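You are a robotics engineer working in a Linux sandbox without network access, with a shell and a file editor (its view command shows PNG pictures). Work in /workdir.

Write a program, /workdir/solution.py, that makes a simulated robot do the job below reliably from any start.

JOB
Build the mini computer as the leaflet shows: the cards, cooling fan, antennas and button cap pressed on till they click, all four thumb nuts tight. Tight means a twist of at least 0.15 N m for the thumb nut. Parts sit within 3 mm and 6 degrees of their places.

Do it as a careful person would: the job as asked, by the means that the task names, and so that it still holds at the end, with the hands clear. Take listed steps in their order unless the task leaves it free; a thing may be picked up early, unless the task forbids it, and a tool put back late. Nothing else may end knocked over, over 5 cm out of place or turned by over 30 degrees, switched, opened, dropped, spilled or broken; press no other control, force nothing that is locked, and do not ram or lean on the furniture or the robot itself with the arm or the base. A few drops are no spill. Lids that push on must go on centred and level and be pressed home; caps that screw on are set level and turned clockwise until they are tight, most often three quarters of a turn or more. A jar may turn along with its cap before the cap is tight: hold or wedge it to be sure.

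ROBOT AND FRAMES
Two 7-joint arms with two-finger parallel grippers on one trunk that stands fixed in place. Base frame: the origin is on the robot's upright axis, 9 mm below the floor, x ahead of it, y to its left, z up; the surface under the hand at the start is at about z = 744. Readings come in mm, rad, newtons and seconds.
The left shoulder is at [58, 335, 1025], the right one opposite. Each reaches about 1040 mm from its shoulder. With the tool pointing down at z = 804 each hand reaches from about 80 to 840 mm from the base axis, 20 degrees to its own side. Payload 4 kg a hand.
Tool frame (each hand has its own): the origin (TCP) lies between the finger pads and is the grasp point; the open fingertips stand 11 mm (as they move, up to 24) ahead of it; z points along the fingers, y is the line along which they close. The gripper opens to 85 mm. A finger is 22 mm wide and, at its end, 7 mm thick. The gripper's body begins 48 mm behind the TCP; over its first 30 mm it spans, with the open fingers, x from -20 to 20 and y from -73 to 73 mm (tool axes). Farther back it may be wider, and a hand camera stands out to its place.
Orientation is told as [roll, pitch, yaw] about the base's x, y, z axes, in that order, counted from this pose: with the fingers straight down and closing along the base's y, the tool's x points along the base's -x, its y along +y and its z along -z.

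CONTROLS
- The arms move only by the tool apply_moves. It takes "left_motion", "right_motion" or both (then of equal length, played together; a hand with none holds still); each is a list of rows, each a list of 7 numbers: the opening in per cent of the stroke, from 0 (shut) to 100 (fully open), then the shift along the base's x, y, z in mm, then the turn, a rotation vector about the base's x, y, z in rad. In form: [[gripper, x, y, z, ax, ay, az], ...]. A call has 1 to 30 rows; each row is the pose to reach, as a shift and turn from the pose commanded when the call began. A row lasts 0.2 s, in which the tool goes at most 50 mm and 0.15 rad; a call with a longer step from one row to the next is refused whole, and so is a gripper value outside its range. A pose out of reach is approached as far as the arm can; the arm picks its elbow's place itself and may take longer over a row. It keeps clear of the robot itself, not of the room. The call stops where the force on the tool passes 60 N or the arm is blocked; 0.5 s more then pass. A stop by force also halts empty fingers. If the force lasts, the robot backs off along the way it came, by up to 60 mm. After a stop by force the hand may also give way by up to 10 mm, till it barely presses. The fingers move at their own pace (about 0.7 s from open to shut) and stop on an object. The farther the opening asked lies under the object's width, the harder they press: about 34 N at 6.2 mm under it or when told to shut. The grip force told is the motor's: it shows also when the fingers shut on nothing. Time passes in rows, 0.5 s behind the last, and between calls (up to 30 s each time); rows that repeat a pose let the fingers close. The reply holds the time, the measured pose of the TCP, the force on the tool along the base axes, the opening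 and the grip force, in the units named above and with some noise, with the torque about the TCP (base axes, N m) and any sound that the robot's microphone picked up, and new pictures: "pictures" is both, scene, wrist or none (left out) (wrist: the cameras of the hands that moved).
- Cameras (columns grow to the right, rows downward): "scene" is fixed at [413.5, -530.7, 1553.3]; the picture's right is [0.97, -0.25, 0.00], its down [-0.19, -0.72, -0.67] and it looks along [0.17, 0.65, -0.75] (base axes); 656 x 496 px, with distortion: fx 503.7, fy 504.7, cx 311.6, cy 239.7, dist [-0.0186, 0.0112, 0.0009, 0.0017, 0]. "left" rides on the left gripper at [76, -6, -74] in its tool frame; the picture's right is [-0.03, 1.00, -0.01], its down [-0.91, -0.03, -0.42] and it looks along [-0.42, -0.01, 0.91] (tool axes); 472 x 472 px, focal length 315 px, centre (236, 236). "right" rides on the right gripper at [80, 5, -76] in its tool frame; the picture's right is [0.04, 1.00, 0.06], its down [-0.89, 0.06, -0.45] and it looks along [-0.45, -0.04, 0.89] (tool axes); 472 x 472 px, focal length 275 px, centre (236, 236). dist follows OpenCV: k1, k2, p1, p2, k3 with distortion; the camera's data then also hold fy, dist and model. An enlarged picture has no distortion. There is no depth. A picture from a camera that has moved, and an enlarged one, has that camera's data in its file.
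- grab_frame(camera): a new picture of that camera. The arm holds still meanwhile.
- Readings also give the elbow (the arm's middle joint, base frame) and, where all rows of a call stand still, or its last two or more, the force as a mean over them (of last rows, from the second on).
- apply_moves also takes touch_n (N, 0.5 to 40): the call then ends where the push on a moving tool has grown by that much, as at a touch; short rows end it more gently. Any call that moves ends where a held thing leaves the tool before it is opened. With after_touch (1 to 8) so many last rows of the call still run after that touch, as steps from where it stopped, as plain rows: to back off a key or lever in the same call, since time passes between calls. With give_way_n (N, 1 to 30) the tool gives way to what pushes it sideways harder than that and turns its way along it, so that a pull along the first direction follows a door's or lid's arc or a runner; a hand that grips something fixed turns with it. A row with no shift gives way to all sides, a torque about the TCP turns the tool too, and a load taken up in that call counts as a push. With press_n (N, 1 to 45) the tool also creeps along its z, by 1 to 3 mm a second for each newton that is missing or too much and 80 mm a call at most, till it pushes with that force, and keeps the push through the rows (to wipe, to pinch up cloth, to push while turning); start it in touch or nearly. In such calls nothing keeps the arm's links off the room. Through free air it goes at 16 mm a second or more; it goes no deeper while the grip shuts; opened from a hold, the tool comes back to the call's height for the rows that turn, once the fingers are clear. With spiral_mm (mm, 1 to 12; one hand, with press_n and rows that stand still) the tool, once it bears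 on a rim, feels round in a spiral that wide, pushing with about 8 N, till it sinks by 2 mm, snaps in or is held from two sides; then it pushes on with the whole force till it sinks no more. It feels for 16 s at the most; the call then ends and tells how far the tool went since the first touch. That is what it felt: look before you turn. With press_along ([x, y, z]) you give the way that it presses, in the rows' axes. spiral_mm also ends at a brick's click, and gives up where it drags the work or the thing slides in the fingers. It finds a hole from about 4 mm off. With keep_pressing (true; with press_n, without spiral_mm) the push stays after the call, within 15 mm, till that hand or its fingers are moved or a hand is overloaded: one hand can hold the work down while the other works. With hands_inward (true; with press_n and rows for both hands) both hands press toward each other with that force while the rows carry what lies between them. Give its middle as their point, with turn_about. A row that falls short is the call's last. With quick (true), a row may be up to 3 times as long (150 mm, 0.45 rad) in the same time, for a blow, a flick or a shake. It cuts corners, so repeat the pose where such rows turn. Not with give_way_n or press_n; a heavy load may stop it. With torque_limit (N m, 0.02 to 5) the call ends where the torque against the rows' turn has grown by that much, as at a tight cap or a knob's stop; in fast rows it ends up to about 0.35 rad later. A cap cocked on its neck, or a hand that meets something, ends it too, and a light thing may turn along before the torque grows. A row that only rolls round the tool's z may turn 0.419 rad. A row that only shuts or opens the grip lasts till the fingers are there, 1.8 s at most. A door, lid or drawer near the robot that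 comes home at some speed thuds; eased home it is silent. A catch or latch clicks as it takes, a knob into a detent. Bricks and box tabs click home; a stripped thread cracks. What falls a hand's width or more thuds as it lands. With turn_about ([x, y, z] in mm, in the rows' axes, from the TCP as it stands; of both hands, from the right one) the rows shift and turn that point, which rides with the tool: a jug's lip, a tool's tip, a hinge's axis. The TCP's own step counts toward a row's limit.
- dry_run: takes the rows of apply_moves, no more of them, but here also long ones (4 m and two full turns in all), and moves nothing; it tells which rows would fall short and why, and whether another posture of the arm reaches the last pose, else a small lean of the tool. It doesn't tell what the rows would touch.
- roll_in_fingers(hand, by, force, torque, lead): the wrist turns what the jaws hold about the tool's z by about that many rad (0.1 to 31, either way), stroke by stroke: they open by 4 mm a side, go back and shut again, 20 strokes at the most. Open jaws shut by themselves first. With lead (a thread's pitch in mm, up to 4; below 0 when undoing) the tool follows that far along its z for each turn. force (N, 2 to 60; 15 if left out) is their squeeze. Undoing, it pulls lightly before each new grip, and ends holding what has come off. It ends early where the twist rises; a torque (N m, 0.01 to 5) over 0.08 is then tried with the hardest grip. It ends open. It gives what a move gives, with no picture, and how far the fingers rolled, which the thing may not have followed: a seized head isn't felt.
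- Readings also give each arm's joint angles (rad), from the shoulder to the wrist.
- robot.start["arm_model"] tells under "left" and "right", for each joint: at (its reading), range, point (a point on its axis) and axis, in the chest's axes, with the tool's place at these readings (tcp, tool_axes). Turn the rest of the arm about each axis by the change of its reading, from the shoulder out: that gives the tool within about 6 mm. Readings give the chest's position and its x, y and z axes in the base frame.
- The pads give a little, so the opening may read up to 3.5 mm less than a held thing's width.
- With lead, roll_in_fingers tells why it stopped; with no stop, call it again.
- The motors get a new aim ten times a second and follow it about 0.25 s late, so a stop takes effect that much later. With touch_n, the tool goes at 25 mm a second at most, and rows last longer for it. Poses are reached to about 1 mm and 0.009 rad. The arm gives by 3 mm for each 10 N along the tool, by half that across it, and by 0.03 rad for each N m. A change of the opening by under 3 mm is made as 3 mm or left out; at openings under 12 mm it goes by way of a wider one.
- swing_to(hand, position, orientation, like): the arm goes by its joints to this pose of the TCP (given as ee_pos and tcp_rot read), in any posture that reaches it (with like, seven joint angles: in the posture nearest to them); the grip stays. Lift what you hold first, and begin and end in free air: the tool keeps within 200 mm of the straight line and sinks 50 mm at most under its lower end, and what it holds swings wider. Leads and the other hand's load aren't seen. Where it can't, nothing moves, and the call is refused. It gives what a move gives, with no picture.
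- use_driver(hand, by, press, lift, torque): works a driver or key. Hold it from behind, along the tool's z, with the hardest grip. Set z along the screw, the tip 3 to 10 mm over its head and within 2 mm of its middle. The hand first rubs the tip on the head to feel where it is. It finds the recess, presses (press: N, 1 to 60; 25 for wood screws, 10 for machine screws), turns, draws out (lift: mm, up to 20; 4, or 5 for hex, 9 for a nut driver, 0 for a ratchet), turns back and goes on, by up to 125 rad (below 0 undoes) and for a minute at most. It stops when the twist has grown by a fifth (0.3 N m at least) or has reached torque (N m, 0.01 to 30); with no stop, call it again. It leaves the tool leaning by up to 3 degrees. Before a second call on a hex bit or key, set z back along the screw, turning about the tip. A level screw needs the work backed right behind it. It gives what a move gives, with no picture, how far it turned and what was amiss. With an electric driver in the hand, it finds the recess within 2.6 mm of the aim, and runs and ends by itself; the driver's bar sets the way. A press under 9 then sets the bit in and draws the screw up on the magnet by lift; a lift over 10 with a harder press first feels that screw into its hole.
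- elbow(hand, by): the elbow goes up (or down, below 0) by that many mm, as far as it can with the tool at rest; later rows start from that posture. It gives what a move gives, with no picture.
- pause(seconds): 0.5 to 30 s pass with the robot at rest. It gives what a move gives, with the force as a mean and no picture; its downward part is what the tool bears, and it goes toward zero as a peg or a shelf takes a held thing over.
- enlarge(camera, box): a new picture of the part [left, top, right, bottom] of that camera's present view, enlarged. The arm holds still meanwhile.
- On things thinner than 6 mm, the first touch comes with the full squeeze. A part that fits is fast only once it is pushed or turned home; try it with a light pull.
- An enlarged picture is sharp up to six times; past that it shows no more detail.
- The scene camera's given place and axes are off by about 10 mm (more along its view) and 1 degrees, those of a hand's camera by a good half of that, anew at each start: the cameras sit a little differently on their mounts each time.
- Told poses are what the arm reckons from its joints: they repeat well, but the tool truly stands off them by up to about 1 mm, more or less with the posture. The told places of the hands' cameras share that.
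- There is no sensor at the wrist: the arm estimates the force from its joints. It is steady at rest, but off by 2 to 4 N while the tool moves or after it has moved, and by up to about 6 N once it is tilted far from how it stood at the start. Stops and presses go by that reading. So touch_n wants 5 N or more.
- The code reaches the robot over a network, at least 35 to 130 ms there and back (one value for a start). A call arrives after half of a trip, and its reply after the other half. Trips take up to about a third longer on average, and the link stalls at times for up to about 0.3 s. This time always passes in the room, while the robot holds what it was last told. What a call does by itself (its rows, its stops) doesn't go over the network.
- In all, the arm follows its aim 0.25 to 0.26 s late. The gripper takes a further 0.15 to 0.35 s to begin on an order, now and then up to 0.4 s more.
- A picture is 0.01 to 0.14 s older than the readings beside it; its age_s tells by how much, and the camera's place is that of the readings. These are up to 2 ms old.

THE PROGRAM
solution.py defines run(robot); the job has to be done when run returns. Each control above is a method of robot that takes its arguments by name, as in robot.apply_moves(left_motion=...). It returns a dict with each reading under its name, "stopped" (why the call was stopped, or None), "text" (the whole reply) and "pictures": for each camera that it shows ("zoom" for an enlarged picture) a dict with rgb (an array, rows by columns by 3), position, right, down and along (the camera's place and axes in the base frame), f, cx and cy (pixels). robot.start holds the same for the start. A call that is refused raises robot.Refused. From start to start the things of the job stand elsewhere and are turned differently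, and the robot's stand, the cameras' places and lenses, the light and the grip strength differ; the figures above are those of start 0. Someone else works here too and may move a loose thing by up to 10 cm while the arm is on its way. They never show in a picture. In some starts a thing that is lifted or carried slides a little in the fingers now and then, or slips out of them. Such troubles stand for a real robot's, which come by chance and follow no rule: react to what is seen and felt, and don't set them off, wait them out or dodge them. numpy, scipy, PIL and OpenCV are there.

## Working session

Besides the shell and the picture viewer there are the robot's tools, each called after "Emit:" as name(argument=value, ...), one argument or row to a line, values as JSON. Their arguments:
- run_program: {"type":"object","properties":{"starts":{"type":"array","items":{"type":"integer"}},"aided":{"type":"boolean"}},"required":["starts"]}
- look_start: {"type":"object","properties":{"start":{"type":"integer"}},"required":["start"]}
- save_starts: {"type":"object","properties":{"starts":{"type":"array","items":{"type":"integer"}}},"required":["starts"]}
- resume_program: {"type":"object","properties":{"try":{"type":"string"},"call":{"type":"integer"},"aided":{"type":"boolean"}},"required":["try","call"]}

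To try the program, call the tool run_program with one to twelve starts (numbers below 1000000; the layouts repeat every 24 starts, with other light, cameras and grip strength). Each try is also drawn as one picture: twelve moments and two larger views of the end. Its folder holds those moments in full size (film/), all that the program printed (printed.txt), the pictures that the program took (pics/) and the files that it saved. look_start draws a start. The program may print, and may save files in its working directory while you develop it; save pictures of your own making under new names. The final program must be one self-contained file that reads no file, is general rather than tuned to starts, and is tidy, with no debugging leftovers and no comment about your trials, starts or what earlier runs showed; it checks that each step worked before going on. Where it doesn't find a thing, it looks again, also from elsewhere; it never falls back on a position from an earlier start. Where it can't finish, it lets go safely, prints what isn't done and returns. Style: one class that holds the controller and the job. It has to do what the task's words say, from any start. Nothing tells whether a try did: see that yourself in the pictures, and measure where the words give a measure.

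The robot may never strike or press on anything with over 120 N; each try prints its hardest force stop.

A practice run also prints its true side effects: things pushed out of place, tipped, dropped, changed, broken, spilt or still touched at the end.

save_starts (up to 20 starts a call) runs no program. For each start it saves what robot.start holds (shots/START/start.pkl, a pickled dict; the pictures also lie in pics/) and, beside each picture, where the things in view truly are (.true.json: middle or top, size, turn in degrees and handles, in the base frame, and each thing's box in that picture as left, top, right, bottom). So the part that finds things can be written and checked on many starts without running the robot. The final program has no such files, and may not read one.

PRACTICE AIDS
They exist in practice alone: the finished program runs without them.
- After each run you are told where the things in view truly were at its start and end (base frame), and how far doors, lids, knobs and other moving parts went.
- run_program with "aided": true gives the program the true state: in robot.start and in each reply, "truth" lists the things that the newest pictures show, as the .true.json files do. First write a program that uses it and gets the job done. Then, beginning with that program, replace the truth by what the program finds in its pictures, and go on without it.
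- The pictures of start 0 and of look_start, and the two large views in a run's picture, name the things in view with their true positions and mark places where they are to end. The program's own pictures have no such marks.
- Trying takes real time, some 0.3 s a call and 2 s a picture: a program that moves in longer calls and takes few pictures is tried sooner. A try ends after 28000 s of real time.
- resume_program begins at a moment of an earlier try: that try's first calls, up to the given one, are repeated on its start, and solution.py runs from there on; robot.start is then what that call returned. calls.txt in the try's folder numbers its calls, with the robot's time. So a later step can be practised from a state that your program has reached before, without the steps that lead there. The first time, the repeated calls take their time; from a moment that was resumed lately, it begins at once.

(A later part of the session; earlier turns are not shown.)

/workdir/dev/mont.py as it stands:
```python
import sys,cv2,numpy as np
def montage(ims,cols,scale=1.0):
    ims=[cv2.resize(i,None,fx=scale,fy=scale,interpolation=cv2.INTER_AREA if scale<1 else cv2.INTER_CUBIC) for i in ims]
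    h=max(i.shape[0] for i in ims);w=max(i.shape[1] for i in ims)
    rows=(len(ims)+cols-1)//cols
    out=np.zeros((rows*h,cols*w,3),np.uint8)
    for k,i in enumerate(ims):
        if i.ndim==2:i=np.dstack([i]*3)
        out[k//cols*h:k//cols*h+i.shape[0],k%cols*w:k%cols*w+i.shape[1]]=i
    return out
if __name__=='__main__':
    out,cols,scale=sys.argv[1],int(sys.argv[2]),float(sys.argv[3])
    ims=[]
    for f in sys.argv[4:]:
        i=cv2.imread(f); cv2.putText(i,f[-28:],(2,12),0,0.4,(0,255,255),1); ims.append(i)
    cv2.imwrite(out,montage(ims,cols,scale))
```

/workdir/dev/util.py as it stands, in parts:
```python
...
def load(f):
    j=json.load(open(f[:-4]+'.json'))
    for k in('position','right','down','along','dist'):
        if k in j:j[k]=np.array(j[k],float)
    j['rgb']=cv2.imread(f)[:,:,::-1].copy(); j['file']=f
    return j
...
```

View /workdir/view/a.png

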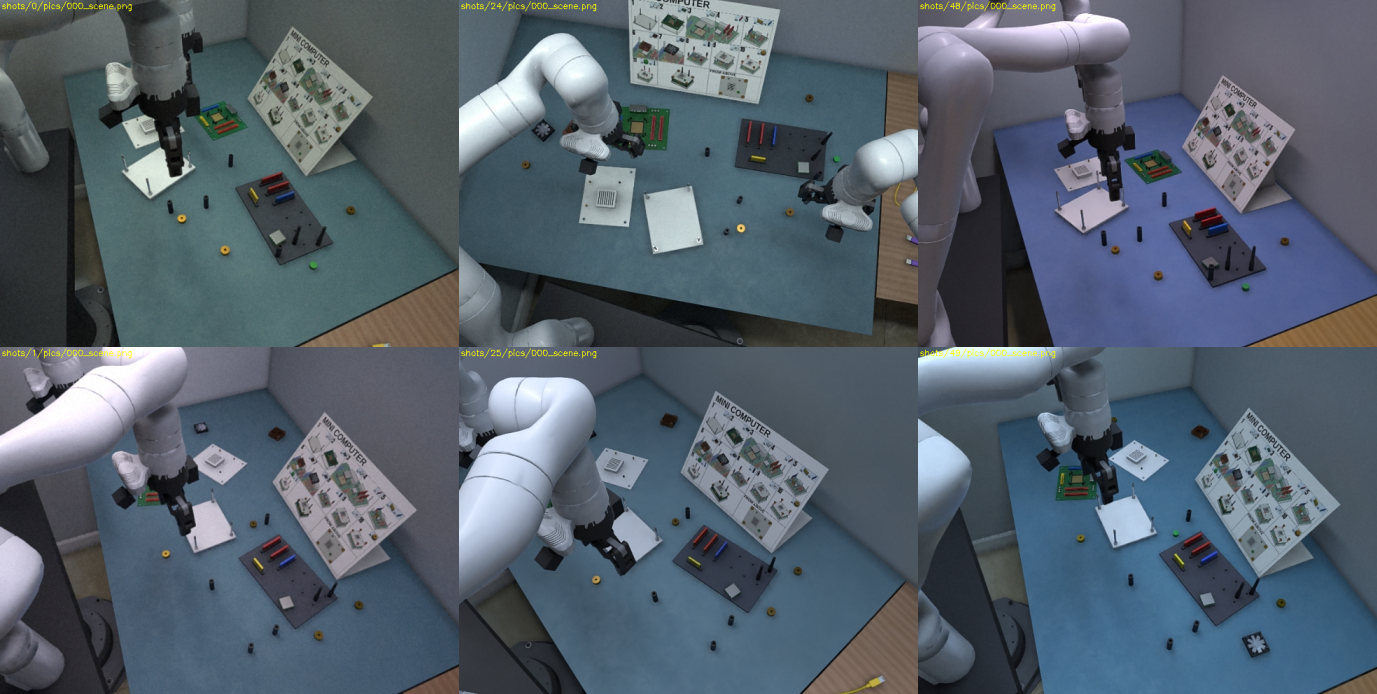

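Emit:
run_program(
  starts=[1,2,3,4,5,6,7,8,9,10,11,12],
  aided=true,
)

```text
start 1: the program ran to its end; ended at 11 s after 12 calls; force stops 1, the hardest at 60 N; side effects: none; picture: runs/006_start1/film.png
truly, at the start (base frame, mm): base plate middle [578.0, -164.0, 768.0], turned 83.0 degrees; main board middle [521.0, 57.0, 739.0], turned -116.0 degrees; processor middle [634.0, -494.0, 747.0], turned 75.0 degrees; heat sink middle [1015.0, 65.0, 742.0], turned 107.0 degrees; top plate middle [746.0, 51.0, 738.0], turned -71.0 degrees; spacer middle [492.0, -542.0, 751.0], turned 97.0 degrees; spacer middle [567.0, -538.0, 751.0], turned 152.0 degrees; spacer middle [494.0, -353.0, 751.0], turned -178.0 degrees; spacer middle [744.0, -252.0, 751.0], turned 138.0 degrees; memory stick middle [702.0, -332.0, 752.0], turned -87.0 degrees; memory stick middle [704.0, -367.0, 752.0], turned -87.0 degrees; storage card middle [706.0, -402.0, 752.0], turned -87.0 degrees; network card middle [631.0, -370.0, 752.0], turned -87.0 degrees; cooling fan middle [788.0, 248.0, 735.0], turned -102.0 degrees; thumb nut middle [705.0, -237.0, 735.0], turned -4.0 degrees; thumb nut middle [794.0, -593.0, 735.0], turned 11.0 degrees
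truly, at the end (base frame, mm): base plate middle [578.0, -164.0, 768.0], turned 83.0 degrees; main board middle [521.0, 57.0, 739.0], turned -116.0 degrees; processor middle [634.0, -494.0, 747.0], turned 75.0 degrees; top plate middle [746.0, 51.0, 738.0], turned -71.0 degrees; spacer middle [492.0, -542.0, 751.0], turned 97.0 degrees; spacer middle [567.0, -538.0, 751.0], turned 152.0 degrees; spacer middle [494.0, -353.0, 751.0], turned -178.0 degrees; spacer middle [744.0, -252.0, 751.0], turned 138.0 degrees; memory stick middle [702.0, -332.0, 752.0], turned -87.0 degrees; memory stick middle [704.0, -367.0, 752.0], turned -87.0 degrees; storage card middle [706.0, -402.0, 752.0], turned -87.0 degrees; network card middle [631.0, -370.0, 752.0], turned -87.0 degrees; cooling fan middle [788.0, 248.0, 735.0], turned -102.0 degrees; thumb nut middle [705.0, -237.0, 735.0], turned -4.0 degrees; thumb nut middle [794.0, -593.0, 735.0], turned 11.0 degrees; thumb nut middle [654.0, -600.0, 735.0], turned 130.0 degrees
STOP stopped in row 4 (left hand): the force on the tool passed its limit at 60 N (the readings are from after the stop); the commanded pose is now the measured one
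16

start 2: the program ran to its end; ended at 10 s after 12 calls; force stops 0; side effects: none; picture: runs/006_start2/film.png
truly, at the start (base frame, mm): base plate middle [543.0, -14.0, 773.0], turned 90.0 degrees; main board middle [720.0, 214.0, 744.0], turned -95.0 degrees; processor middle [640.0, -353.0, 752.0], turned -115.0 degrees; heat sink middle [686.0, 354.0, 747.0], turned -44.0 degrees; top plate middle [432.0, 225.0, 744.0], turned 90.0 degrees; spacer middle [734.0, -493.0, 757.0], turned 166.0 degrees; spacer middle [840.0, -384.0, 757.0], turned -69.0 degrees; spacer middle [672.0, -1.0, 757.0], turned -115.0 degrees; spacer middle [503.0, -145.0, 757.0], turned -2.0 degrees; memory stick middle [757.0, -227.0, 757.0], turned -109.0 degrees; memory stick middle [745.0, -261.0, 757.0], turned 71.0 degrees; storage card middle [734.0, -294.0, 757.0], turned -109.0 degrees; network card middle [676.0, -236.0, 757.0], turned -109.0 degrees; cooling fan middle [735.0, -38.0, 741.0], turned 133.0 degrees; thumb nut middle [901.0, 265.0, 741.0], turned 83.0 degrees; thumb nut middle [690.0, -72.0, 741.0], turned 66.0 degrees
truly, at the end (base frame, mm): base plate middle [543.0, -14.0, 773.0], turned 90.0 degrees; main board middle [720.0, 214.0, 744.0], turned -95.0 degrees; processor middle [640.0, -353.0, 752.0], turned -115.0 degrees; heat sink middle [686.0, 354.0, 747.0], turned -44.0 degrees; top plate middle [432.0, 225.0, 744.0], turned 90.0 degrees; spacer middle [734.0, -493.0, 757.0], turned 166.0 degrees; spacer middle [840.0, -384.0, 757.0], turned -69.0 degrees; spacer middle [672.0, -1.0, 757.0], turned -115.0 degrees; spacer middle [503.0, -145.0, 757.0], turned -2.0 degrees; memory stick middle [757.0, -227.0,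 757.0], turned -109.0 degrees; memory stick middle [745.0, -261.0, 757.0], turned 71.0 degrees; storage card middle [734.0, -294.0, 757.0], turned -109.0 degrees; network card middle [676.0, -236.0, 757.0], turned -109.0 degrees; cooling fan middle [735.0, -38.0, 741.0], turned 133.0 degrees; thumb nut middle [901.0, 265.0, 741.0], turned 83.0 degrees; thumb nut middle [690.0, -72.0, 741.0], turned 66.0 degrees
16

start 3: the program ran to its end; ended at 11 s after 12 calls; force stops 0; side effects: none; picture: runs/006_start3/film.png
truly, at the start (base frame, mm): base plate middle [686.0, 83.0, 766.0], turned 86.0 degrees; main board middle [483.0, 261.0, 738.0], turned -149.0 degrees; processor middle [680.0, -303.0, 746.0], turned 108.0 degrees; heat sink middle [780.0, 484.0, 741.0], turned 53.0 degrees; top plate middle [850.0, 297.0, 737.0], turned 2.0 degrees; spacer middle [676.0, -207.0, 757.0], turned -66.0 degrees; spacer middle [872.0, -258.0, 750.0], turned 121.0 degrees; spacer middle [546.0, -65.0, 750.0], turned -107.0 degrees; spacer middle [410.0, -138.0, 750.0], turned 100.0 degrees; memory stick middle [709.0, -129.0, 750.0], turned -76.0 degrees; memory stick middle [717.0, -163.0, 750.0], turned -76.0 degrees; storage card middle [725.0, -196.0, 750.0], turned -76.0 degrees; network card middle [647.0, -180.0, 750.0], turned -76.0 degrees; cooling fan middle [558.0, -383.0, 734.0], turned 156.0 degrees; thumb nut middle [436.0, -207.0, 734.0], turned 52.0 degrees; thumb nut middle [670.0, 322.0, 734.0], turned -127.0 degrees
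truly, at the end (base frame, mm): main board middle [483.0, 261.0, 738.0], turned -149.0 degrees; processor middle [680.0, -303.0, 746.0], turned 108.0 degrees; heat sink middle [780.0, 484.0, 741.0], turned 53.0 degrees; top plate middle [850.0, 297.0, 737.0], turned 2.0 degrees; spacer middle [676.0, -207.0, 757.0], turned -66.0 degrees; spacer middle [872.0, -258.0, 750.0], turned 121.0 degrees; spacer middle [410.0, -138.0, 750.0], turned 100.0 degrees; memory stick middle [709.0, -129.0, 750.0], turned -76.0 degrees; memory stick middle [717.0, -163.0, 750.0], turned -76.0 degrees; storage card middle [725.0, -196.0, 750.0], turned -76.0 degrees; network card middle [647.0, -180.0, 750.0], turned -76.0 degrees; cooling fan middle [558.0, -383.0, 734.0], turned 156.0 degrees; thumb nut middle [436.0, -207.0, 734.0], turned 52.0 degrees; thumb nut middle [670.0, 322.0, 734.0], turned -127.0 degrees; antenna middle [754.0, -306.0, 773.0], turned -128.0 degrees; antenna middle [743.0, -333.0, 773.0], turned 34.0 degrees
16

start 4: the program ran to its end; ended at 10 s after 12 calls; force stops 0; side effects: none; picture: runs/006_start4/film.png
truly, at the start (base frame, mm): base plate middle [573.0, 159.0, 770.0], turned 178.0 degrees; main board middle [815.0, 324.0, 739.0], turned 86.0 degrees; processor middle [631.0, -238.0, 748.0], turned 129.0 degrees; heat sink middle [581.0, 353.0, 742.0], turned 80.0 degrees; top plate middle [370.0, 260.0, 739.0], turned -78.0 degrees; spacer middle [491.0, -24.0, 753.0], turned -148.0 degrees; spacer middle [669.0, -387.0, 753.0], turned -37.0 degrees; spacer middle [456.0, -162.0, 753.0], turned -143.0 degrees; spacer middle [899.0, -259.0, 753.0], turned 15.0 degrees; memory stick middle [656.0, -49.0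, 753.0], turned -74.0 degrees; memory stick middle [666.0, -85.0, 753.0], turned -74.0 degrees; storage card middle [677.0, -121.0, 753.0], turned -74.0 degrees; network card middle [591.0, -106.0, 753.0], turned -74.0 degrees; cooling fan middle [735.0, 525.0, 735.0], turned 22.0 degrees; thumb nut middle [503.0, 12.0, 735.0], turned -3.0 degrees; thumb nut middle [732.0, 35.0, 735.0], turned 90.0 degrees
truly, at the end (base frame, mm): base plate middle [573.0, 159.0, 770.0], turned 178.0 degrees; main board middle [815.0, 324.0, 739.0], turned 86.0 degrees; processor middle [631.0, -238.0, 748.0], turned 129.0 degrees; heat sink middle [581.0, 353.0, 742.0], turned 80.0 degrees; top plate middle [370.0, 260.0, 739.0], turned -78.0 degrees; spacer middle [491.0, -24.0, 753.0], turned -148.0 degrees; spacer middle [669.0, -387.0, 753.0], turned -37.0 degrees; spacer middle [456.0, -162.0, 753.0], turned -143.0 degrees; spacer middle [899.0, -259.0, 753.0], turned 15.0 degrees; memory stick middle [656.0, -49.0, 753.0], turned -74.0 degrees; memory stick middle [666.0, -85.0, 753.0], turned -74.0 degrees; storage card middle [677.0, -121.0, 753.0], turned -74.0 degrees; network card middle [591.0, -106.0, 753.0], turned -74.0 degrees; cooling fan middle [735.0, 525.0, 735.0], turned 22.0 degrees; thumb nut middle [503.0, 12.0, 735.0], turned -3.0 degrees; thumb nut middle [732.0, 35.0, 735.0], turned 90.0 degrees
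16

start 5: the program ran to its end; ended at 11 s after 12 calls; force stops 0; side effects: none; picture: runs/006_start5/film.png
truly, at the start (base frame, mm): base plate middle [634.0, -45.0, 769.0], turned -85.0 degrees; main board middle [809.0, 206.0, 740.0], turned -1.0 degrees; processor middle [660.0, -405.0, 748.0], turned 82.0 degrees; heat sink middle [714.0, 394.0, 743.0], turned 143.0 degrees; top plate middle [609.0, 158.0, 739.0], turned 43.0 degrees; spacer middle [329.0, -270.0, 752.0], turned -65.0 degrees; spacer middle [480.0, -365.0, 752.0], turned -131.0 degrees; spacer middle [762.0, -143.0, 752.0], turned -95.0 degrees; spacer middle [365.0, -379.0, 752.0], turned -100.0 degrees; memory stick middle [754.0, -254.0, 753.0], turned -99.0 degrees; memory stick middle [748.0, -288.0, 753.0], turned -99.0 degrees; storage card middle [742.0, -323.0, 753.0], turned -99.0 degrees; network card middle [675.0, -276.0, 753.0], turned -99.0 degrees; cooling fan middle [655.0, 303.0, 736.0], turned 27.0 degrees; thumb nut middle [526.0, -145.0, 736.0], turned -129.0 degrees; thumb nut middle [605.0, -381.0, 736.0], turned -106.0 degrees
truly, at the end (base frame, mm): base plate middle [634.0, -45.0, 769.0], turned -85.0 degrees; main board middle [809.0, 206.0, 740.0], turned -1.0 degrees; processor middle [660.0, -405.0, 748.0], turned 82.0 degrees; heat sink middle [714.0, 394.0, 743.0], turned 143.0 degrees; top plate middle [609.0, 158.0, 739.0], turned 43.0 degrees; spacer middle [329.0, -270.0, 752.0], turned -65.0 degrees; spacer middle [480.0, -365.0, 752.0], turned -131.0 degrees; spacer middle [762.0, -143.0, 752.0], turned -95.0 degrees; spacer middle [365.0, -379.0, 752.0], turned -100.0 degrees; memory stick middle [754.0, -254.0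, 753.0], turned -99.0 degrees; memory stick middle [748.0, -288.0, 753.0], turned -99.0 degrees; storage card middle [742.0, -323.0, 753.0], turned -99.0 degrees; network card middle [675.0, -276.0, 753.0], turned -99.0 degrees; cooling fan middle [655.0, 303.0, 736.0], turned 27.0 degrees; thumb nut middle [526.0, -145.0, 736.0], turned -129.0 degrees; thumb nut middle [605.0, -381.0, 736.0], turned -106.0 degrees
STOP stopped in row 5 (left hand): the arm was blocked (hand on something outside); the commanded pose is now the measured one
16

start 6: the program ran to its end; ended at 9 s after 12 calls; force stops 0; side effects: none; picture: runs/006_start6/film.png
truly, at the start (base frame, mm): base plate middle [649.0, 14.0, 768.0], turned -83.0 degrees; main board middle [639.0, 404.0, 738.0], turned 86.0 degrees; processor middle [708.0, -329.0, 746.0], turned 94.0 degrees; heat sink middle [947.0, 349.0, 741.0], turned -70.0 degrees; top plate middle [482.0, 177.0, 737.0], turned -174.0 degrees; spacer middle [864.0, 78.0, 751.0], turned 122.0 degrees; spacer middle [551.0, -203.0, 751.0], turned -84.0 degrees; spacer middle [555.0, -320.0, 751.0], turned 133.0 degrees; spacer middle [691.0, -246.0, 758.0], turned 54.0 degrees; memory stick middle [727.0, -155.0, 751.0], turned -73.0 degrees; memory stick middle [738.0, -190.0, 751.0], turned -73.0 degrees; storage card middle [748.0, -224.0, 751.0], turned -73.0 degrees; network card middle [666.0, -211.0, 751.0], turned -73.0 degrees; cooling fan middle [506.0, 13.0, 734.0], turned -99.0 degrees; thumb nut middle [589.0, -244.0, 734.0], turned 117.0 degrees; thumb nut middle [442.0, -185.0, 734.0], turned -57.0 degrees
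truly, at the end (base frame, mm): base plate middle [649.0, 14.0, 768.0], turned -83.0 degrees; main board middle [639.0, 404.0, 738.0], turned 86.0 degrees; processor middle [708.0, -329.0, 746.0], turned 94.0 degrees; heat sink middle [947.0, 349.0, 741.0], turned -70.0 degrees; top plate middle [482.0, 177.0, 737.0], turned -174.0 degrees; spacer middle [864.0, 78.0, 751.0], turned 122.0 degrees; spacer middle [551.0, -203.0, 751.0], turned -84.0 degrees; spacer middle [555.0, -320.0, 751.0], turned 133.0 degrees; spacer middle [691.0, -246.0, 758.0], turned 54.0 degrees; memory stick middle [727.0, -155.0, 751.0], turned -73.0 degrees; memory stick middle [738.0, -190.0, 751.0], turned -73.0 degrees; storage card middle [748.0, -224.0, 751.0], turned -73.0 degrees; network card middle [666.0, -211.0, 751.0], turned -73.0 degrees; cooling fan middle [506.0, 13.0, 734.0], turned -99.0 degrees; thumb nut middle [589.0, -244.0, 734.0], turned 117.0 degrees; thumb nut middle [442.0, -185.0, 734.0], turned -57.0 degrees
16

start 7: the program ran to its end; ended at 9 s after 12 calls; force stops 0; side effects: none; picture: runs/006_start7/film.png
truly, at the start (base frame, mm): base plate middle [470.0, 228.0, 783.0], turned -55.0 degrees; main board middle [907.0, 324.0, 754.0], turned 155.0 degrees; processor middle [679.0, -203.0, 762.0], turned -105.0 degrees; heat sink middle [650.0, 594.0, 757.0], turned -93.0 degrees; top plate middle [708.0, 284.0, 753.0], turned -100.0 degrees; spacer middle [557.0, -50.0, 766.0], turned 167.0 degrees; spacer middle [769.0, -311.0, 766.0], turned 32.0 degrees; spacer middle [512.0, -52.0, 766.0], turned -74.0 degrees; spacer middle [552.0, -140.0, 766.0], turned 90.0 degrees; memory stick middle [737.0, -39.0, 767.0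], turned 95.0 degrees; memory stick middle [740.0, -75.0, 767.0], turned -85.0 degrees; storage card middle [743.0, -111.0, 767.0], turned -85.0 degrees; network card middle [658.0, -93.0, 767.0], turned 82.0 degrees; cooling fan middle [692.0, -332.0, 750.0], turned -151.0 degrees; thumb nut middle [610.0, 11.0, 750.0], turned 82.0 degrees; thumb nut middle [421.0, 376.0, 750.0], turned -1.0 degrees
truly, at the end (base frame, mm): main board middle [907.0, 324.0, 754.0], turned 155.0 degrees; processor middle [679.0, -203.0, 762.0], turned -105.0 degrees; heat sink middle [650.0, 594.0, 757.0], turned -93.0 degrees; top plate middle [708.0, 284.0, 753.0], turned -100.0 degrees; spacer middle [557.0, -50.0, 766.0], turned 167.0 degrees; spacer middle [769.0, -311.0, 766.0], turned 32.0 degrees; spacer middle [512.0, -52.0, 766.0], turned -74.0 degrees; spacer middle [552.0, -140.0, 766.0], turned 90.0 degrees; memory stick middle [737.0, -39.0, 767.0], turned 95.0 degrees; memory stick middle [740.0, -75.0, 767.0], turned -85.0 degrees; storage card middle [743.0, -111.0, 767.0], turned -85.0 degrees; network card middle [658.0, -93.0, 767.0], turned 82.0 degrees; cooling fan middle [692.0, -332.0, 750.0], turned -151.0 degrees; thumb nut middle [610.0, 11.0, 750.0], turned 82.0 degrees; thumb nut middle [599.0, -299.0, 750.0], turned 76.0 degrees; thumb nut middle [630.0, 431.0, 750.0], turned 63.0 degrees
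17

start 8: the program ran to its end; ended at 9 s after 12 calls; force stops 0; side effects: none; picture: runs/006_start8/film.png
truly, at the start (base frame, mm): base plate middle [694.0, 4.0, 769.0], turned 163.0 degrees; main board middle [896.0, 322.0, 741.0], turned 97.0 degrees; processor middle [689.0, -296.0, 749.0], turned -91.0 degrees; heat sink middle [715.0, 413.0, 744.0], turned -125.0 degrees; top plate middle [701.0, 239.0, 741.0], turned 73.0 degrees; spacer middle [886.0, -288.0, 753.0], turned 13.0 degrees; spacer middle [705.0, -234.0, 761.0], turned 115.0 degrees; spacer middle [463.0, -279.0, 753.0], turned 174.0 degrees; spacer middle [630.0, -297.0, 753.0], turned -29.0 degrees; memory stick middle [752.0, -139.0, 754.0], turned -90.0 degrees; memory stick middle [752.0, -173.0, 754.0], turned 90.0 degrees; storage card middle [753.0, -208.0, 754.0], turned -90.0 degrees; network card middle [681.0, -173.0, 754.0], turned -90.0 degrees; cooling fan middle [910.0, -355.0, 737.0], turned -67.0 degrees; thumb nut middle [577.0, -155.0, 737.0], turned 159.0 degrees; thumb nut middle [544.0, 275.0, 737.0], turned -8.0 degrees
truly, at the end (base frame, mm): base plate middle [694.0, 4.0, 769.0], turned 163.0 degrees; main board middle [896.0, 322.0, 741.0], turned 97.0 degrees; processor middle [689.0, -296.0, 749.0], turned -91.0 degrees; heat sink middle [715.0, 413.0, 744.0], turned -125.0 degrees; top plate middle [701.0, 239.0, 741.0], turned 73.0 degrees; spacer middle [886.0, -288.0, 753.0], turned 13.0 degrees; spacer middle [705.0, -234.0, 761.0], turned 115.0 degrees; spacer middle [463.0, -279.0, 753.0], turned 174.0 degrees; spacer middle [630.0, -297.0, 753.0], turned -29.0 degrees; memory stick middle [752.0, -139.0, 754.0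], turned -90.0 degrees; memory stick middle [752.0, -173.0, 754.0], turned 90.0 degrees; storage card middle [753.0, -208.0, 754.0], turned -90.0 degrees; network card middle [681.0, -173.0, 754.0], turned -90.0 degrees; cooling fan middle [910.0, -355.0, 737.0], turned -67.0 degrees; thumb nut middle [577.0, -155.0, 737.0], turned 159.0 degrees; thumb nut middle [544.0, 275.0, 737.0], turned -8.0 degrees
16

start 9: the program ran to its end; ended at 10 s after 12 calls; force stops 0; side effects: none; picture: runs/006_start9/film.png
truly, at the start (base frame, mm): base plate middle [605.0, -54.0, 778.0], turned -73.0 degrees; main board middle [369.0, 98.0, 749.0], turned -4.0 degrees; processor middle [688.0, -327.0, 757.0], turned -82.0 degrees; heat sink middle [636.0, 225.0, 751.0], turned 134.0 degrees; top plate middle [865.0, 216.0, 748.0], turned -175.0 degrees; spacer middle [751.0, -78.0, 761.0], turned -27.0 degrees; spacer middle [507.0, -320.0, 761.0], turned 135.0 degrees; spacer middle [829.0, -75.0, 761.0], turned -127.0 degrees; spacer middle [547.0, -304.0, 761.0], turned 116.0 degrees; memory stick middle [727.0, -151.0, 762.0], turned -78.0 degrees; memory stick middle [735.0, -186.0, 762.0], turned -78.0 degrees; storage card middle [742.0, -220.0, 762.0], turned -78.0 degrees; network card middle [663.0, -201.0, 762.0], turned -78.0 degrees; cooling fan middle [452.0, -76.0, 745.0], turned 173.0 degrees; thumb nut middle [481.0, 33.0, 745.0], turned -174.0 degrees; thumb nut middle [544.0, -210.0, 745.0], turned 106.0 degrees
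truly, at the end (base frame, mm): base plate middle [605.0, -54.0, 778.0], turned -73.0 degrees; main board middle [369.0, 98.0, 749.0], turned -4.0 degrees; processor middle [688.0, -327.0, 757.0], turned -82.0 degrees; heat sink middle [636.0, 225.0, 751.0], turned 134.0 degrees; top plate middle [865.0, 216.0, 748.0], turned -175.0 degrees; spacer middle [751.0, -78.0, 761.0], turned -27.0 degrees; spacer middle [507.0, -320.0, 761.0], turned 135.0 degrees; spacer middle [829.0, -75.0, 761.0], turned -127.0 degrees; spacer middle [547.0, -304.0, 761.0], turned 116.0 degrees; memory stick middle [727.0, -151.0, 762.0], turned -78.0 degrees; memory stick middle [735.0, -186.0, 762.0], turned -78.0 degrees; storage card middle [742.0, -220.0, 762.0], turned -78.0 degrees; network card middle [663.0, -201.0, 762.0], turned -78.0 degrees; cooling fan middle [452.0, -76.0, 745.0], turned 173.0 degrees; thumb nut middle [481.0, 33.0, 745.0], turned -174.0 degrees; thumb nut middle [544.0, -210.0, 745.0], turned 106.0 degrees
STOP stopped in row 5 (left hand): the arm was blocked (hand on something outside); the commanded pose is now the measured one
16

start 10: the program ran to its end; ended at 10 s after 12 calls; force stops 0; side effects: none; picture: runs/006_start10/film.png
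truly, at the start (base frame, mm): base plate middle [613.0, -71.0, 777.0], turned 18.0 degrees; main board middle [401.0, 46.0, 748.0], turned -42.0 degrees; processor middle [598.0, -358.0, 756.0], turned -112.0 degrees; heat sink middle [719.0, 273.0, 751.0], turned 150.0 degrees; top plate middle [860.0, 208.0, 747.0], turned -82.0 degrees; spacer middle [779.0, -429.0, 760.0], turned 155.0 degrees; spacer middle [591.0, -296.0, 768.0], turned -93.0 degrees; spacer middle [772.0, -132.0, 760.0], turned -29.0 degrees; spacer middle [531.0, -405.0, 760.0], turned -26.0 degrees; memory stick middle [698.0, -215.0, 761.0], turned -102.0 degrees; memory stick middle [691.0, -250.0, 761.0], turned -102.0 degrees; storage card middle [684.0, -285.0, 761.0], turned -102.0 degrees; network card middle [618.0, -235.0, 761.0], turned -102.0 degrees; cooling fan middle [674.0, 171.0, 744.0], turned -95.0 degrees; thumb nut middle [475.0, 341.0, 744.0], turned -153.0 degrees; thumb nut middle [805.0, -164.0, 744.0], turned -168.0 degrees
truly, at the end (base frame, mm): base plate middle [613.0, -71.0, 777.0], turned 18.0 degrees; processor middle [598.0, -358.0, 756.0], turned -112.0 degrees; heat sink middle [719.0, 273.0, 751.0], turned 150.0 degrees; top plate middle [860.0, 208.0, 747.0], turned -82.0 degrees; spacer middle [779.0, -429.0, 760.0], turned 155.0 degrees; spacer middle [591.0, -296.0, 768.0], turned -93.0 degrees; spacer middle [772.0, -132.0, 760.0], turned -29.0 degrees; spacer middle [531.0, -405.0, 760.0], turned -26.0 degrees; memory stick middle [698.0, -215.0, 761.0], turned -102.0 degrees; memory stick middle [691.0, -250.0, 761.0], turned -102.0 degrees; storage card middle [684.0, -285.0, 761.0], turned -102.0 degrees; network card middle [618.0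, -235.0, 761.0], turned -102.0 degrees; cooling fan middle [674.0, 171.0, 744.0], turned -95.0 degrees; thumb nut middle [475.0, 341.0, 744.0], turned -153.0 degrees; thumb nut middle [805.0, -164.0, 744.0], turned -168.0 degrees; thumb nut middle [700.0, 57.0, 744.0], turned 133.0 degrees
16

start 11: the program ran to its end; ended at 10 s after 12 calls; force stops 0; side effects: none; picture: runs/006_start11/film.png
truly, at the start (base frame, mm): base plate middle [442.0, 0.0, 778.0], turned 98.0 degrees; main board middle [758.0, 267.0, 747.0], turned -167.0 degrees; processor middle [625.0, -240.0, 755.0], turned -111.0 degrees; heat sink middle [567.0, 487.0, 750.0], turned 35.0 degrees; top plate middle [544.0, 234.0, 746.0], turned -83.0 degrees; spacer middle [865.0, -361.0, 760.0], turned -118.0 degrees; spacer middle [549.0, -155.0, 760.0], turned -38.0 degrees; spacer middle [600.0, -307.0, 768.0], turned -65.0 degrees; spacer middle [554.0, -430.0, 760.0], turned -115.0 degrees; memory stick middle [701.0, -72.0, 760.0], turned -89.0 degrees; memory stick middle [702.0, -110.0, 760.0], turned -89.0 degrees; storage card middle [702.0, -147.0, 760.0], turned -89.0 degrees; network card middle [623.0, -111.0, 760.0], turned -89.0 degrees; cooling fan middle [795.0, 430.0, 743.0], turned 15.0 degrees; thumb nut middle [610.0, -4.0, 743.0], turned 49.0 degrees; thumb nut middle [732.0, -428.0, 743.0], turned -97.0 degrees
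truly, at the end (base frame, mm): base plate middle [442.0, 0.0, 778.0], turned 98.0 degrees; main board middle [758.0, 267.0, 747.0], turned -167.0 degrees; processor middle [625.0, -240.0, 755.0], turned -111.0 degrees; heat sink middle [567.0, 487.0, 750.0], turned 35.0 degrees; top plate middle [544.0, 234.0, 746.0], turned -83.0 degrees; spacer middle [865.0, -361.0, 760.0], turned -118.0 degrees; spacer middle [549.0, -155.0, 760.0], turned -38.0 degrees; spacer middle [600.0, -307.0, 768.0], turned -65.0 degrees; spacer middle [554.0, -430.0, 760.0], turned -115.0 degrees; memory stick middle [701.0, -72.0, 760.0], turned -89.0 degrees; memory stick middle [702.0, -110.0, 760.0], turned -89.0 degrees; storage card middle [702.0, -147.0, 760.0], turned -89.0 degrees; network card middle [623.0, -111.0, 760.0], turned -89.0 degrees; cooling fan middle [795.0, 430.0, 743.0], turned 15.0 degrees; thumb nut middle [610.0, -4.0, 743.0], turned 49.0 degrees; thumb nut middle [732.0, -428.0, 743.0], turned -97.0 degrees
16

start 12: the program ran to its end; ended at 9 s after 12 calls; force stops 0; side effects: none; picture: runs/006_start12/film.png
truly, at the start (base frame, mm): base plate middle [644.0, -13.0, 782.0], turned -166.0 degrees; main board middle [462.0, 260.0, 752.0], turned 23.0 degrees; processor middle [626.0, -302.0, 760.0], turned 52.0 degrees; heat sink middle [429.0, 34.0, 755.0], turned -91.0 degrees; top plate middle [745.0, 178.0, 751.0], turned -97.0 degrees; spacer middle [806.0, 58.0, 765.0], turned -114.0 degrees; spacer middle [488.0, -449.0, 765.0], turned -36.0 degrees; spacer middle [710.0, -314.0, 773.0], turned -177.0 degrees; spacer middle [584.0, -170.0, 765.0], turned -169.0 degrees; memory stick middle [723.0, -154.0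, 765.0], turned -100.0 degrees; memory stick middle [717.0, -190.0, 765.0], turned -100.0 degrees; storage card middle [710.0, -225.0, 765.0], turned -100.0 degrees; network card middle [642.0, -176.0, 765.0], turned -100.0 degrees; thumb nut middle [582.0, 162.0, 748.0], turned 29.0 degrees; thumb nut middle [813.0, -378.0, 748.0], turned -148.0 degrees; thumb nut middle [440.0, -165.0, 748.0], turned -152.0 degrees
truly, at the end (base frame, mm): base plate middle [644.0, -13.0, 782.0], turned -166.0 degrees; main board middle [462.0, 260.0, 752.0], turned 23.0 degrees; processor middle [626.0, -302.0, 760.0], turned 52.0 degrees; heat sink middle [429.0, 34.0, 755.0], turned -91.0 degrees; top plate middle [745.0, 178.0, 751.0], turned -97.0 degrees; spacer middle [806.0, 58.0, 765.0], turned -114.0 degrees; spacer middle [488.0, -449.0, 765.0], turned -36.0 degrees; spacer middle [710.0, -314.0, 773.0], turned -177.0 degrees; spacer middle [584.0, -170.0, 765.0], turned -169.0 degrees; memory stick middle [723.0, -154.0, 765.0], turned -100.0 degrees; memory stick middle [717.0, -190.0, 765.0], turned -100.0 degrees; storage card middle [710.0, -225.0, 765.0], turned -100.0 degrees; network card middle [642.0, -176.0, 765.0], turned -100.0 degrees; cooling fan middle [819.0, 381.0, 748.0], turned 158.0 degrees; thumb nut middle [582.0, 162.0, 748.0], turned 29.0 degrees; thumb nut middle [813.0, -378.0, 748.0], turned -148.0 degrees
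17
```

```bash
cd /workdir; for d in runs/006_start{1,2,3,4,5,6,7,8,9,10,11,12} runs/004_start0; do echo $d $(stat -c %y $d/solution.py | cut -c12-19) $(stat -c %y $d | cut -c12-19); done; stat -c %y solution.py; python3 - <<'E'
import json,pickle,numpy as np
for s in range(24):
    T={}
    for c in ['scene','left','right']:
        for t in json.load(open(f'shots/{s}/pics/000_{c}.true.json'))['things']:
            T[(t['name'],tuple(t['centre']))]=t
    far=[]
    for t in T.values():
        c=np.array(t['centre']); d=min(np.hypot(c[0]-60,c[1]-335),np.hypot(c[0]-60,c[1]+335))
        if d>715: far.append(f"{t['name'][:6]} {d:.0f}")
        if t['tilt']>5: far.append(f"TILT {t['name']}")
    b=[t for t in T.values() if t['name']=='base plate']
    print(s,b and (b[0]['centre'][:2],b[0]['size'][0],b[0]['foot_top_z'][0]),', '.join(far))
E
python3 dev/mont.py view/a.png 5 .6 shots/{6,7,8,9,10,11,12,13,14,15,16,17,18,19,20,21,22,23,24,1001}/pics/000_scene.png
```

```text
runs/006_start1 09:22:29 09:22:40
runs/006_start2 09:22:32 09:22:43
runs/006_start3 09:22:48 09:23:00
runs/006_start4 09:23:03 09:23:14
runs/006_start5 09:22:45 09:22:57
runs/006_start6 09:22:31 09:22:41
runs/006_start7 09:22:44 09:22:55
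runs/006_start8 09:23:00 09:23:11
runs/006_start9 09:23:03 09:23:14
runs/006_start10 09:23:02 09:23:13
runs/006_start11 09:22:46 09:22:58
runs/006_start12 09:22:31 09:22:41
runs/004_start0 09:19:18 09:20:16
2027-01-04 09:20:58.753820507 +0000
0 ([429.0, 185.0], 171.0, 744.0) memory 732, memory 751, storag 754, thumb  883, antenn 738
1 ([578.0, -164.0], 162.0, 729.0) heat s 992, top pl 742, coolin 733, thumb  778
2 ([543.0, -14.0], 164.0, 735.0) spacer 782, coolin 737, thumb  844
3 ([686.0, 83.0], 161.0, 728.0) heat s 735, top pl 791, spacer 816
4 ([573.0, 159.0], 173.0, 729.0) main b 755, spacer 842, thumb  736
5 ([634.0, -45.0], 164.0, 730.0) main b 760, spacer 728
6 ([649.0, 14.0], 168.0, 728.0) heat s 887, spacer 844
7 ([470.0, 228.0], 165.0, 744.0) main b 847, memory 739, memory 728, storag 719
8 ([694.0, 4.0], 159.0, 732.0) base p 715, main b 836, spacer 827, memory 719, coolin 850
9 ([605.0, -54.0], 164.0, 739.0) top pl 814, spacer 737, spacer 812
10 ([613.0, -71.0], 166.0, 738.0) top pl 810, spacer 725, spacer 740, thumb  764
11 ([442.0, 0.0], 175.0, 737.0) spacer 805, coolin 741
12 ([644.0, -13.0], 168.0, 742.0) spacer 796, thumb  754
13 ([581.0, -137.0], 159.0, 729.0) main b 868, spacer 722, spacer 736
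14 ([632.0, 125.0], 166.0, 729.0) thumb  793
15 ([532.0, -148.0], 168.0, 742.0) main b 801, spacer 719, spacer 751, thumb  766
16 ([464.0, 11.0], 178.0, 736.0) top pl 774, spacer 767, spacer 733
17 ([651.0, -1.0], 165.0, 730.0) top pl 845, memory 732, memory 717
18 ([498.0, 68.0], 165.0, 727.0) main b 815, spacer 838, spacer 733, memory 720, thumb  795
19 ([432.0, 51.0], 165.0, 735.0) spacer 733, spacer 771, coolin 819
20 ([544.0, 11.0], 161.0, 726.0) top pl 800, memory 780, memory 766, storag 753
21 ([702.0, -68.0], 163.0, 741.0) main b 754, spacer 816, thumb  870
22 ([605.0, 17.0], 162.0, 726.0) top pl 786
23 ([671.0, 28.0], 162.0, 744.0) main b 921, thumb  847
```

View /workdir/view/a.png

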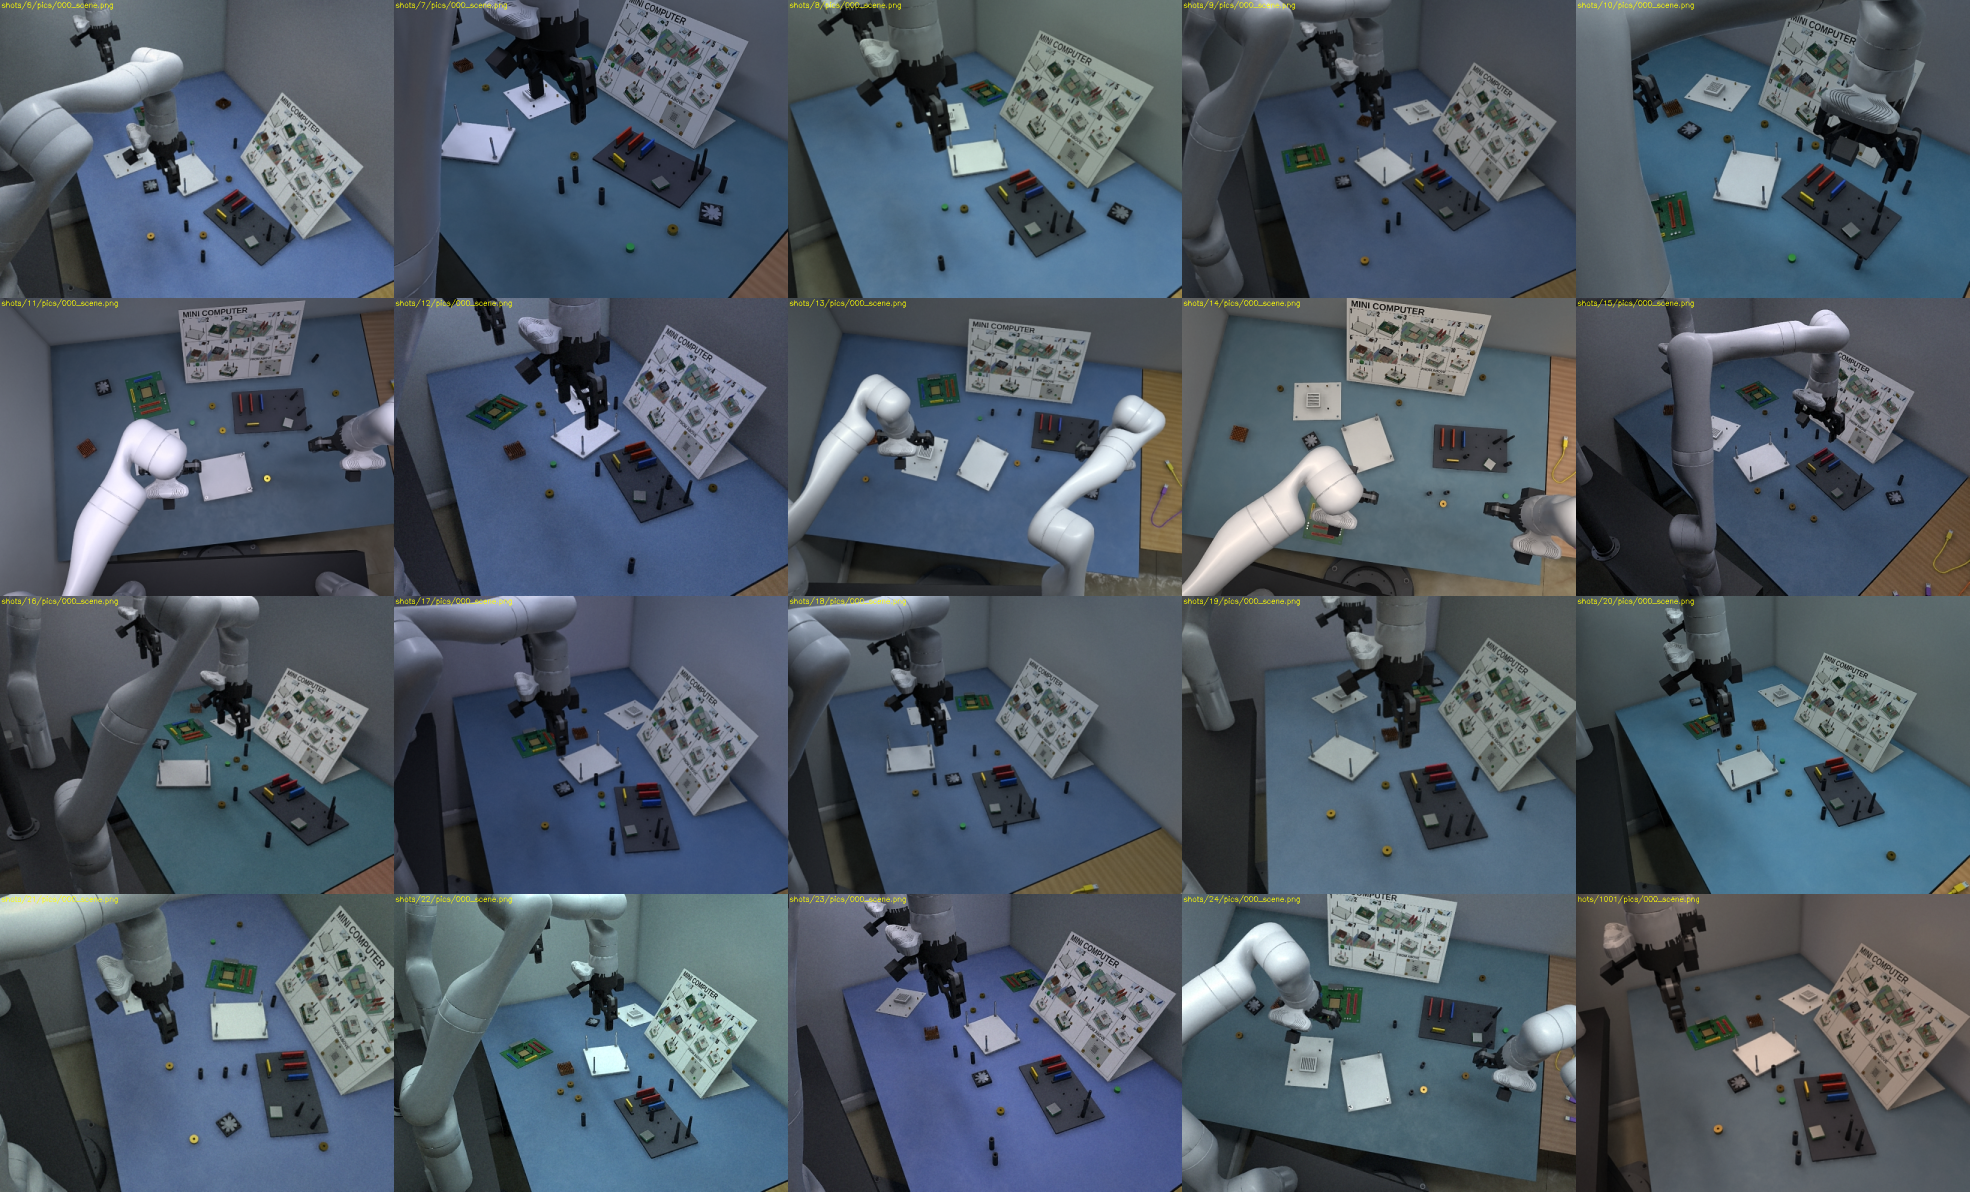

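```bash
cd /workdir; cat > dev/base.py <<'E'
import numpy as np, cv2, pickle, time
from scipy.spatial.transform import Rotation as Rot
DOWN=np.diag([-1.,1.,-1.])
def rz(a): return Rot.from_rotvec([0,0,a]).as_matrix()
def ry(a): return Rot.from_rotvec([0,a,0]).as_matrix()
def rx(a): return Rot.from_rotvec([a,0,0]).as_matrix()
def split(R):
    z=R[:,2]; ax=np.cross([0,0,1],z); n=np.linalg.norm(ax)
    t=ax/n*np.arctan2(n,z[2]) if n>1e-9 else np.zeros(3)
    Q=Rot.from_rotvec(-t).as_matrix()@R
    return t,np.arctan2(Q[1,0],Q[0,0])
np.set_printoptions(precision=3,suppress=True,linewidth=200)
class Base:
    def __init__(s,robot):
        s.r=robot; s.last=robot.start; s.data=[]
        s.g={h:85 for h in('left','right')}
    def pose(s,h): return np.array(s.last[h+'_ee_pos']),Rot.from_euler('xyz',s.last[h+'_tcp_rot']).as_matrix()
    def go(s,h,p=None,yaw=None,tilt=None,g=None,step=45,astep=.14,hold=0,**kw):
        p0,R0=s.pose(h); t0,y0=split(R0)
        f=p0+R0[:,2]*309.5-np.array(s.last[h+'_elbow']); a=np.arctan2(f[1],f[0]); y0=a+(y0-a)%(2*np.pi)
        p=p0 if p is None else np.array(p,float)
        tilt=(t0 if yaw is None else np.zeros(3)) if tilt is None else np.array(tilt); yaw=y0 if yaw is None else yaw
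        if g is not None: s.g[h]=g
        n=max(1,int(np.ceil(max(np.linalg.norm(p-p0)/step,np.hypot(np.linalg.norm(tilt-t0),yaw-y0)*1.2/astep))))
        way=[(p0+(p-p0)*i/n,Rot.from_rotvec(t0+(tilt-t0)*i/n).as_matrix()@rz(y0+(yaw-y0)*i/n)) for i in range(1,n+1)]
        way+=way[-1:]*hold
        while way:
            part,way=way[:20],way[20:]
            rows=[[float(min(100,s.g[h]/.85))]+list(q-p0)+list(Rot.from_matrix(R@R0.T).as_rotvec()) for q,R in part]
            s.last=s.r.apply_moves(**{h+'_motion':rows},**kw); p0,R0=part[-1]
            if s.last['stopped']: print('STOP',s.last['stopped']); break
        return s.last
    def pause(s,t=.5): s.last=s.r.pause(seconds=t); return s.last
    def mount(s,h):
        st=s.r.start; c=st['pictures'][h]; R=Rot.from_euler('xyz',st[h+'_tcp_rot']).as_matrix()
        return R.T@(c['position']-st[h+'_ee_pos']),R.T@np.stack([c['right'],c['down'],c['along']],1),c['f']
    def zoom(s,h,P,half,tag):
        p,R=s.pose(h); t,M,f=s.mount(h); d=(np.array(P,float)-p-R@t)@(R@M)
        u,v=236+f*d[:2]/d[2]; k=int(min(236,max(40,half*f/d[2])))
        u=int(np.clip(u,k,472-k));v=int(np.clip(v,k,472-k))
        pic=(s.r.enlarge(camera=h,box=[u-k,v-k,u+k,v+k])['pictures']['zoom'] if k<230 else s.r.grab_frame(camera=h)['pictures'][h])
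        s.data.append(dict(pic,hand=h,tag=tag,p=p,R=R,q=s.last[h+'_joint angles'],state={k:v for k,v in s.last.items() if k not in('text','pictures','truth')})); return pic
    def view(s,h,P,half,tag,dist=200,yaw=180,pitch=0,off=(0,0)):
        yaw=np.radians(yaw); tilt=rz(yaw)@[0,pitch,0]; R=Rot.from_rotvec(tilt).as_matrix()@rz(yaw)
        t,M,f=s.mount(h); d=np.array([off[0],off[1],1.]); d/=np.linalg.norm(d)
        p=np.array(P)-R@M@d*dist-R@t
        s.go(h,p,yaw,tilt); e0=s.pose(h)[0]-p; s.pause(); e1=s.pose(h)[0]-p
        print(h,tag,p.round(),round(np.degrees(yaw)),e0.round(1),e1.round(1),Rot.from_matrix(s.pose(h)[1]@R.T).as_rotvec(),np.array(s.last[h+'_joint angles']).round(2),np.round(s.last[h+'_elbow']))
        return s.zoom(h,P,half,tag)
    def dump(s):
        pickle.dump(dict(start=s.r.start,data=s.data),open('data.pkl','wb'))
E
cat dev/base.py > solution.py; cat >> solution.py <<'E'
def run(robot):
    b=Base(robot)
    try:
        b.go('right',[300,-420,1000],np.pi); b.go('left',[500,300,1000],np.pi)
        for yaw,pitch,d,off in[(180,.44,210,(0,-.1)),(180,0,200,(0,-.1)),(180,-.4,260,(0,0)),(240,0,200,(.2,0)),(310,0,200,(0,-.1)),(310,-.5,260,(0,0)),(270,.44,260,(-.2,-.2)),(120,0,200,(0,-.2)),(50,0,200,(0,0)),(90,-.5,260,(0,0)),(90,.3,200,(0,-.1))]:
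            b.view('left',[664,364,754],110,'board',d,yaw,pitch,off)
            if pitch!=0:
                b.zoom('left',[664,375,754],42,'board'); b.zoom('left',[672,320,754],45,'board'); b.zoom('left',[635,400,754],55,'board'); b.zoom('left',[715,385,754],40,'board')
        for yaw,pitch in[(60,-.3),(120,.44),(180,0),(270,-.4),(330,0)]:
            b.view('left',[591,548,757],42,'sink',220,yaw,pitch); b.zoom('left',[567,640,750],42,'fan')
        b.go('left',[500,400,950],np.pi)
        for yaw,pitch in[(60,-.4),(120,.44),(180,0),(180,-.5),(270,-.4),(330,0)]:
            b.view('left',[440,385,753],120,'top',250,yaw,pitch,(0,-.1))
            if pitch<0: b.zoom('left',[428,438,753],55,'top');b.zoom('left',[460,370,753],60,'top')
        for h in('left','right'):
            b.go(h,[429,185,1000],np.pi)
            for yaw,pitch in[(90,-.3),(120,.44),(180,0),(180,-.4),(240,.2),(290,-.3),(290,.44)]:
                b.view(h,[429,185,784],135,'base',260,yaw,pitch,(0,-.1))
                if pitch<0: b.zoom(h,[466,272,785],50,'base');b.zoom(h,[466,272,815],20,'base')
            if h=='left': b.go(h,[300,420,1000],np.pi)
        h='right'
        for yaw,pitch in[(80,-.3),(180,0),(180,.44),(270,-.4)]:
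            b.view(h,[535,23,767],30,'spacer',200,yaw,pitch); b.zoom(h,[462,-3,750],20,'nut')
        b.go(h,[600,-100,1000],np.pi)
        for yaw,pitch in[(60,-.3),(100,0),(100,.44),(270,-.3),(300,.2),(350,-.4)]:
            b.view(h,[700,-70,760],170,'tray',280,yaw,pitch,(0,-.1)); b.zoom(h,[683,-127,762],30,'cpu');b.zoom(h,[715,15,762],75,'cards');b.zoom(h,[755,-168,790],55,'ant');b.zoom(h,[722,-218,750],20,'cap')
        # gripper seen from the other hand
        b.go('right',[480,-200,1050],1.5*np.pi)
        b.go('left',[480,150,900],np.pi)
        for yl in(180,90):
            b.go('left',[480,150,900],np.radians(yl))
            b.view('right',[480,150,1010],170,'grip%d'%yl,450,90,-1.1)
            for g in(85,50,25,0) if yl==90 else (85,):
                b.go('left',g=g,hold=5); b.zoom('right',[480,150,930],85,'grip%d'%yl)
        b.go('right',[300,-420,1000],np.pi)
        b.go('left',[540,220,900],np.pi/2)
        for g in(0,25,50,70,85):
            b.go('left',[570,230,780],np.radians(130),g=g,hold=4)
            r=b.go('left',[570,230,745],step=1.5,touch_n=6); print(g,r['text'].split('\n')[:7])
            r=b.pause(); print(r['left_ee_pos'],r['left_force'])
            b.go('left',[570,230,780])
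    finally: b.dump()
E
```

```text
(no output)
```

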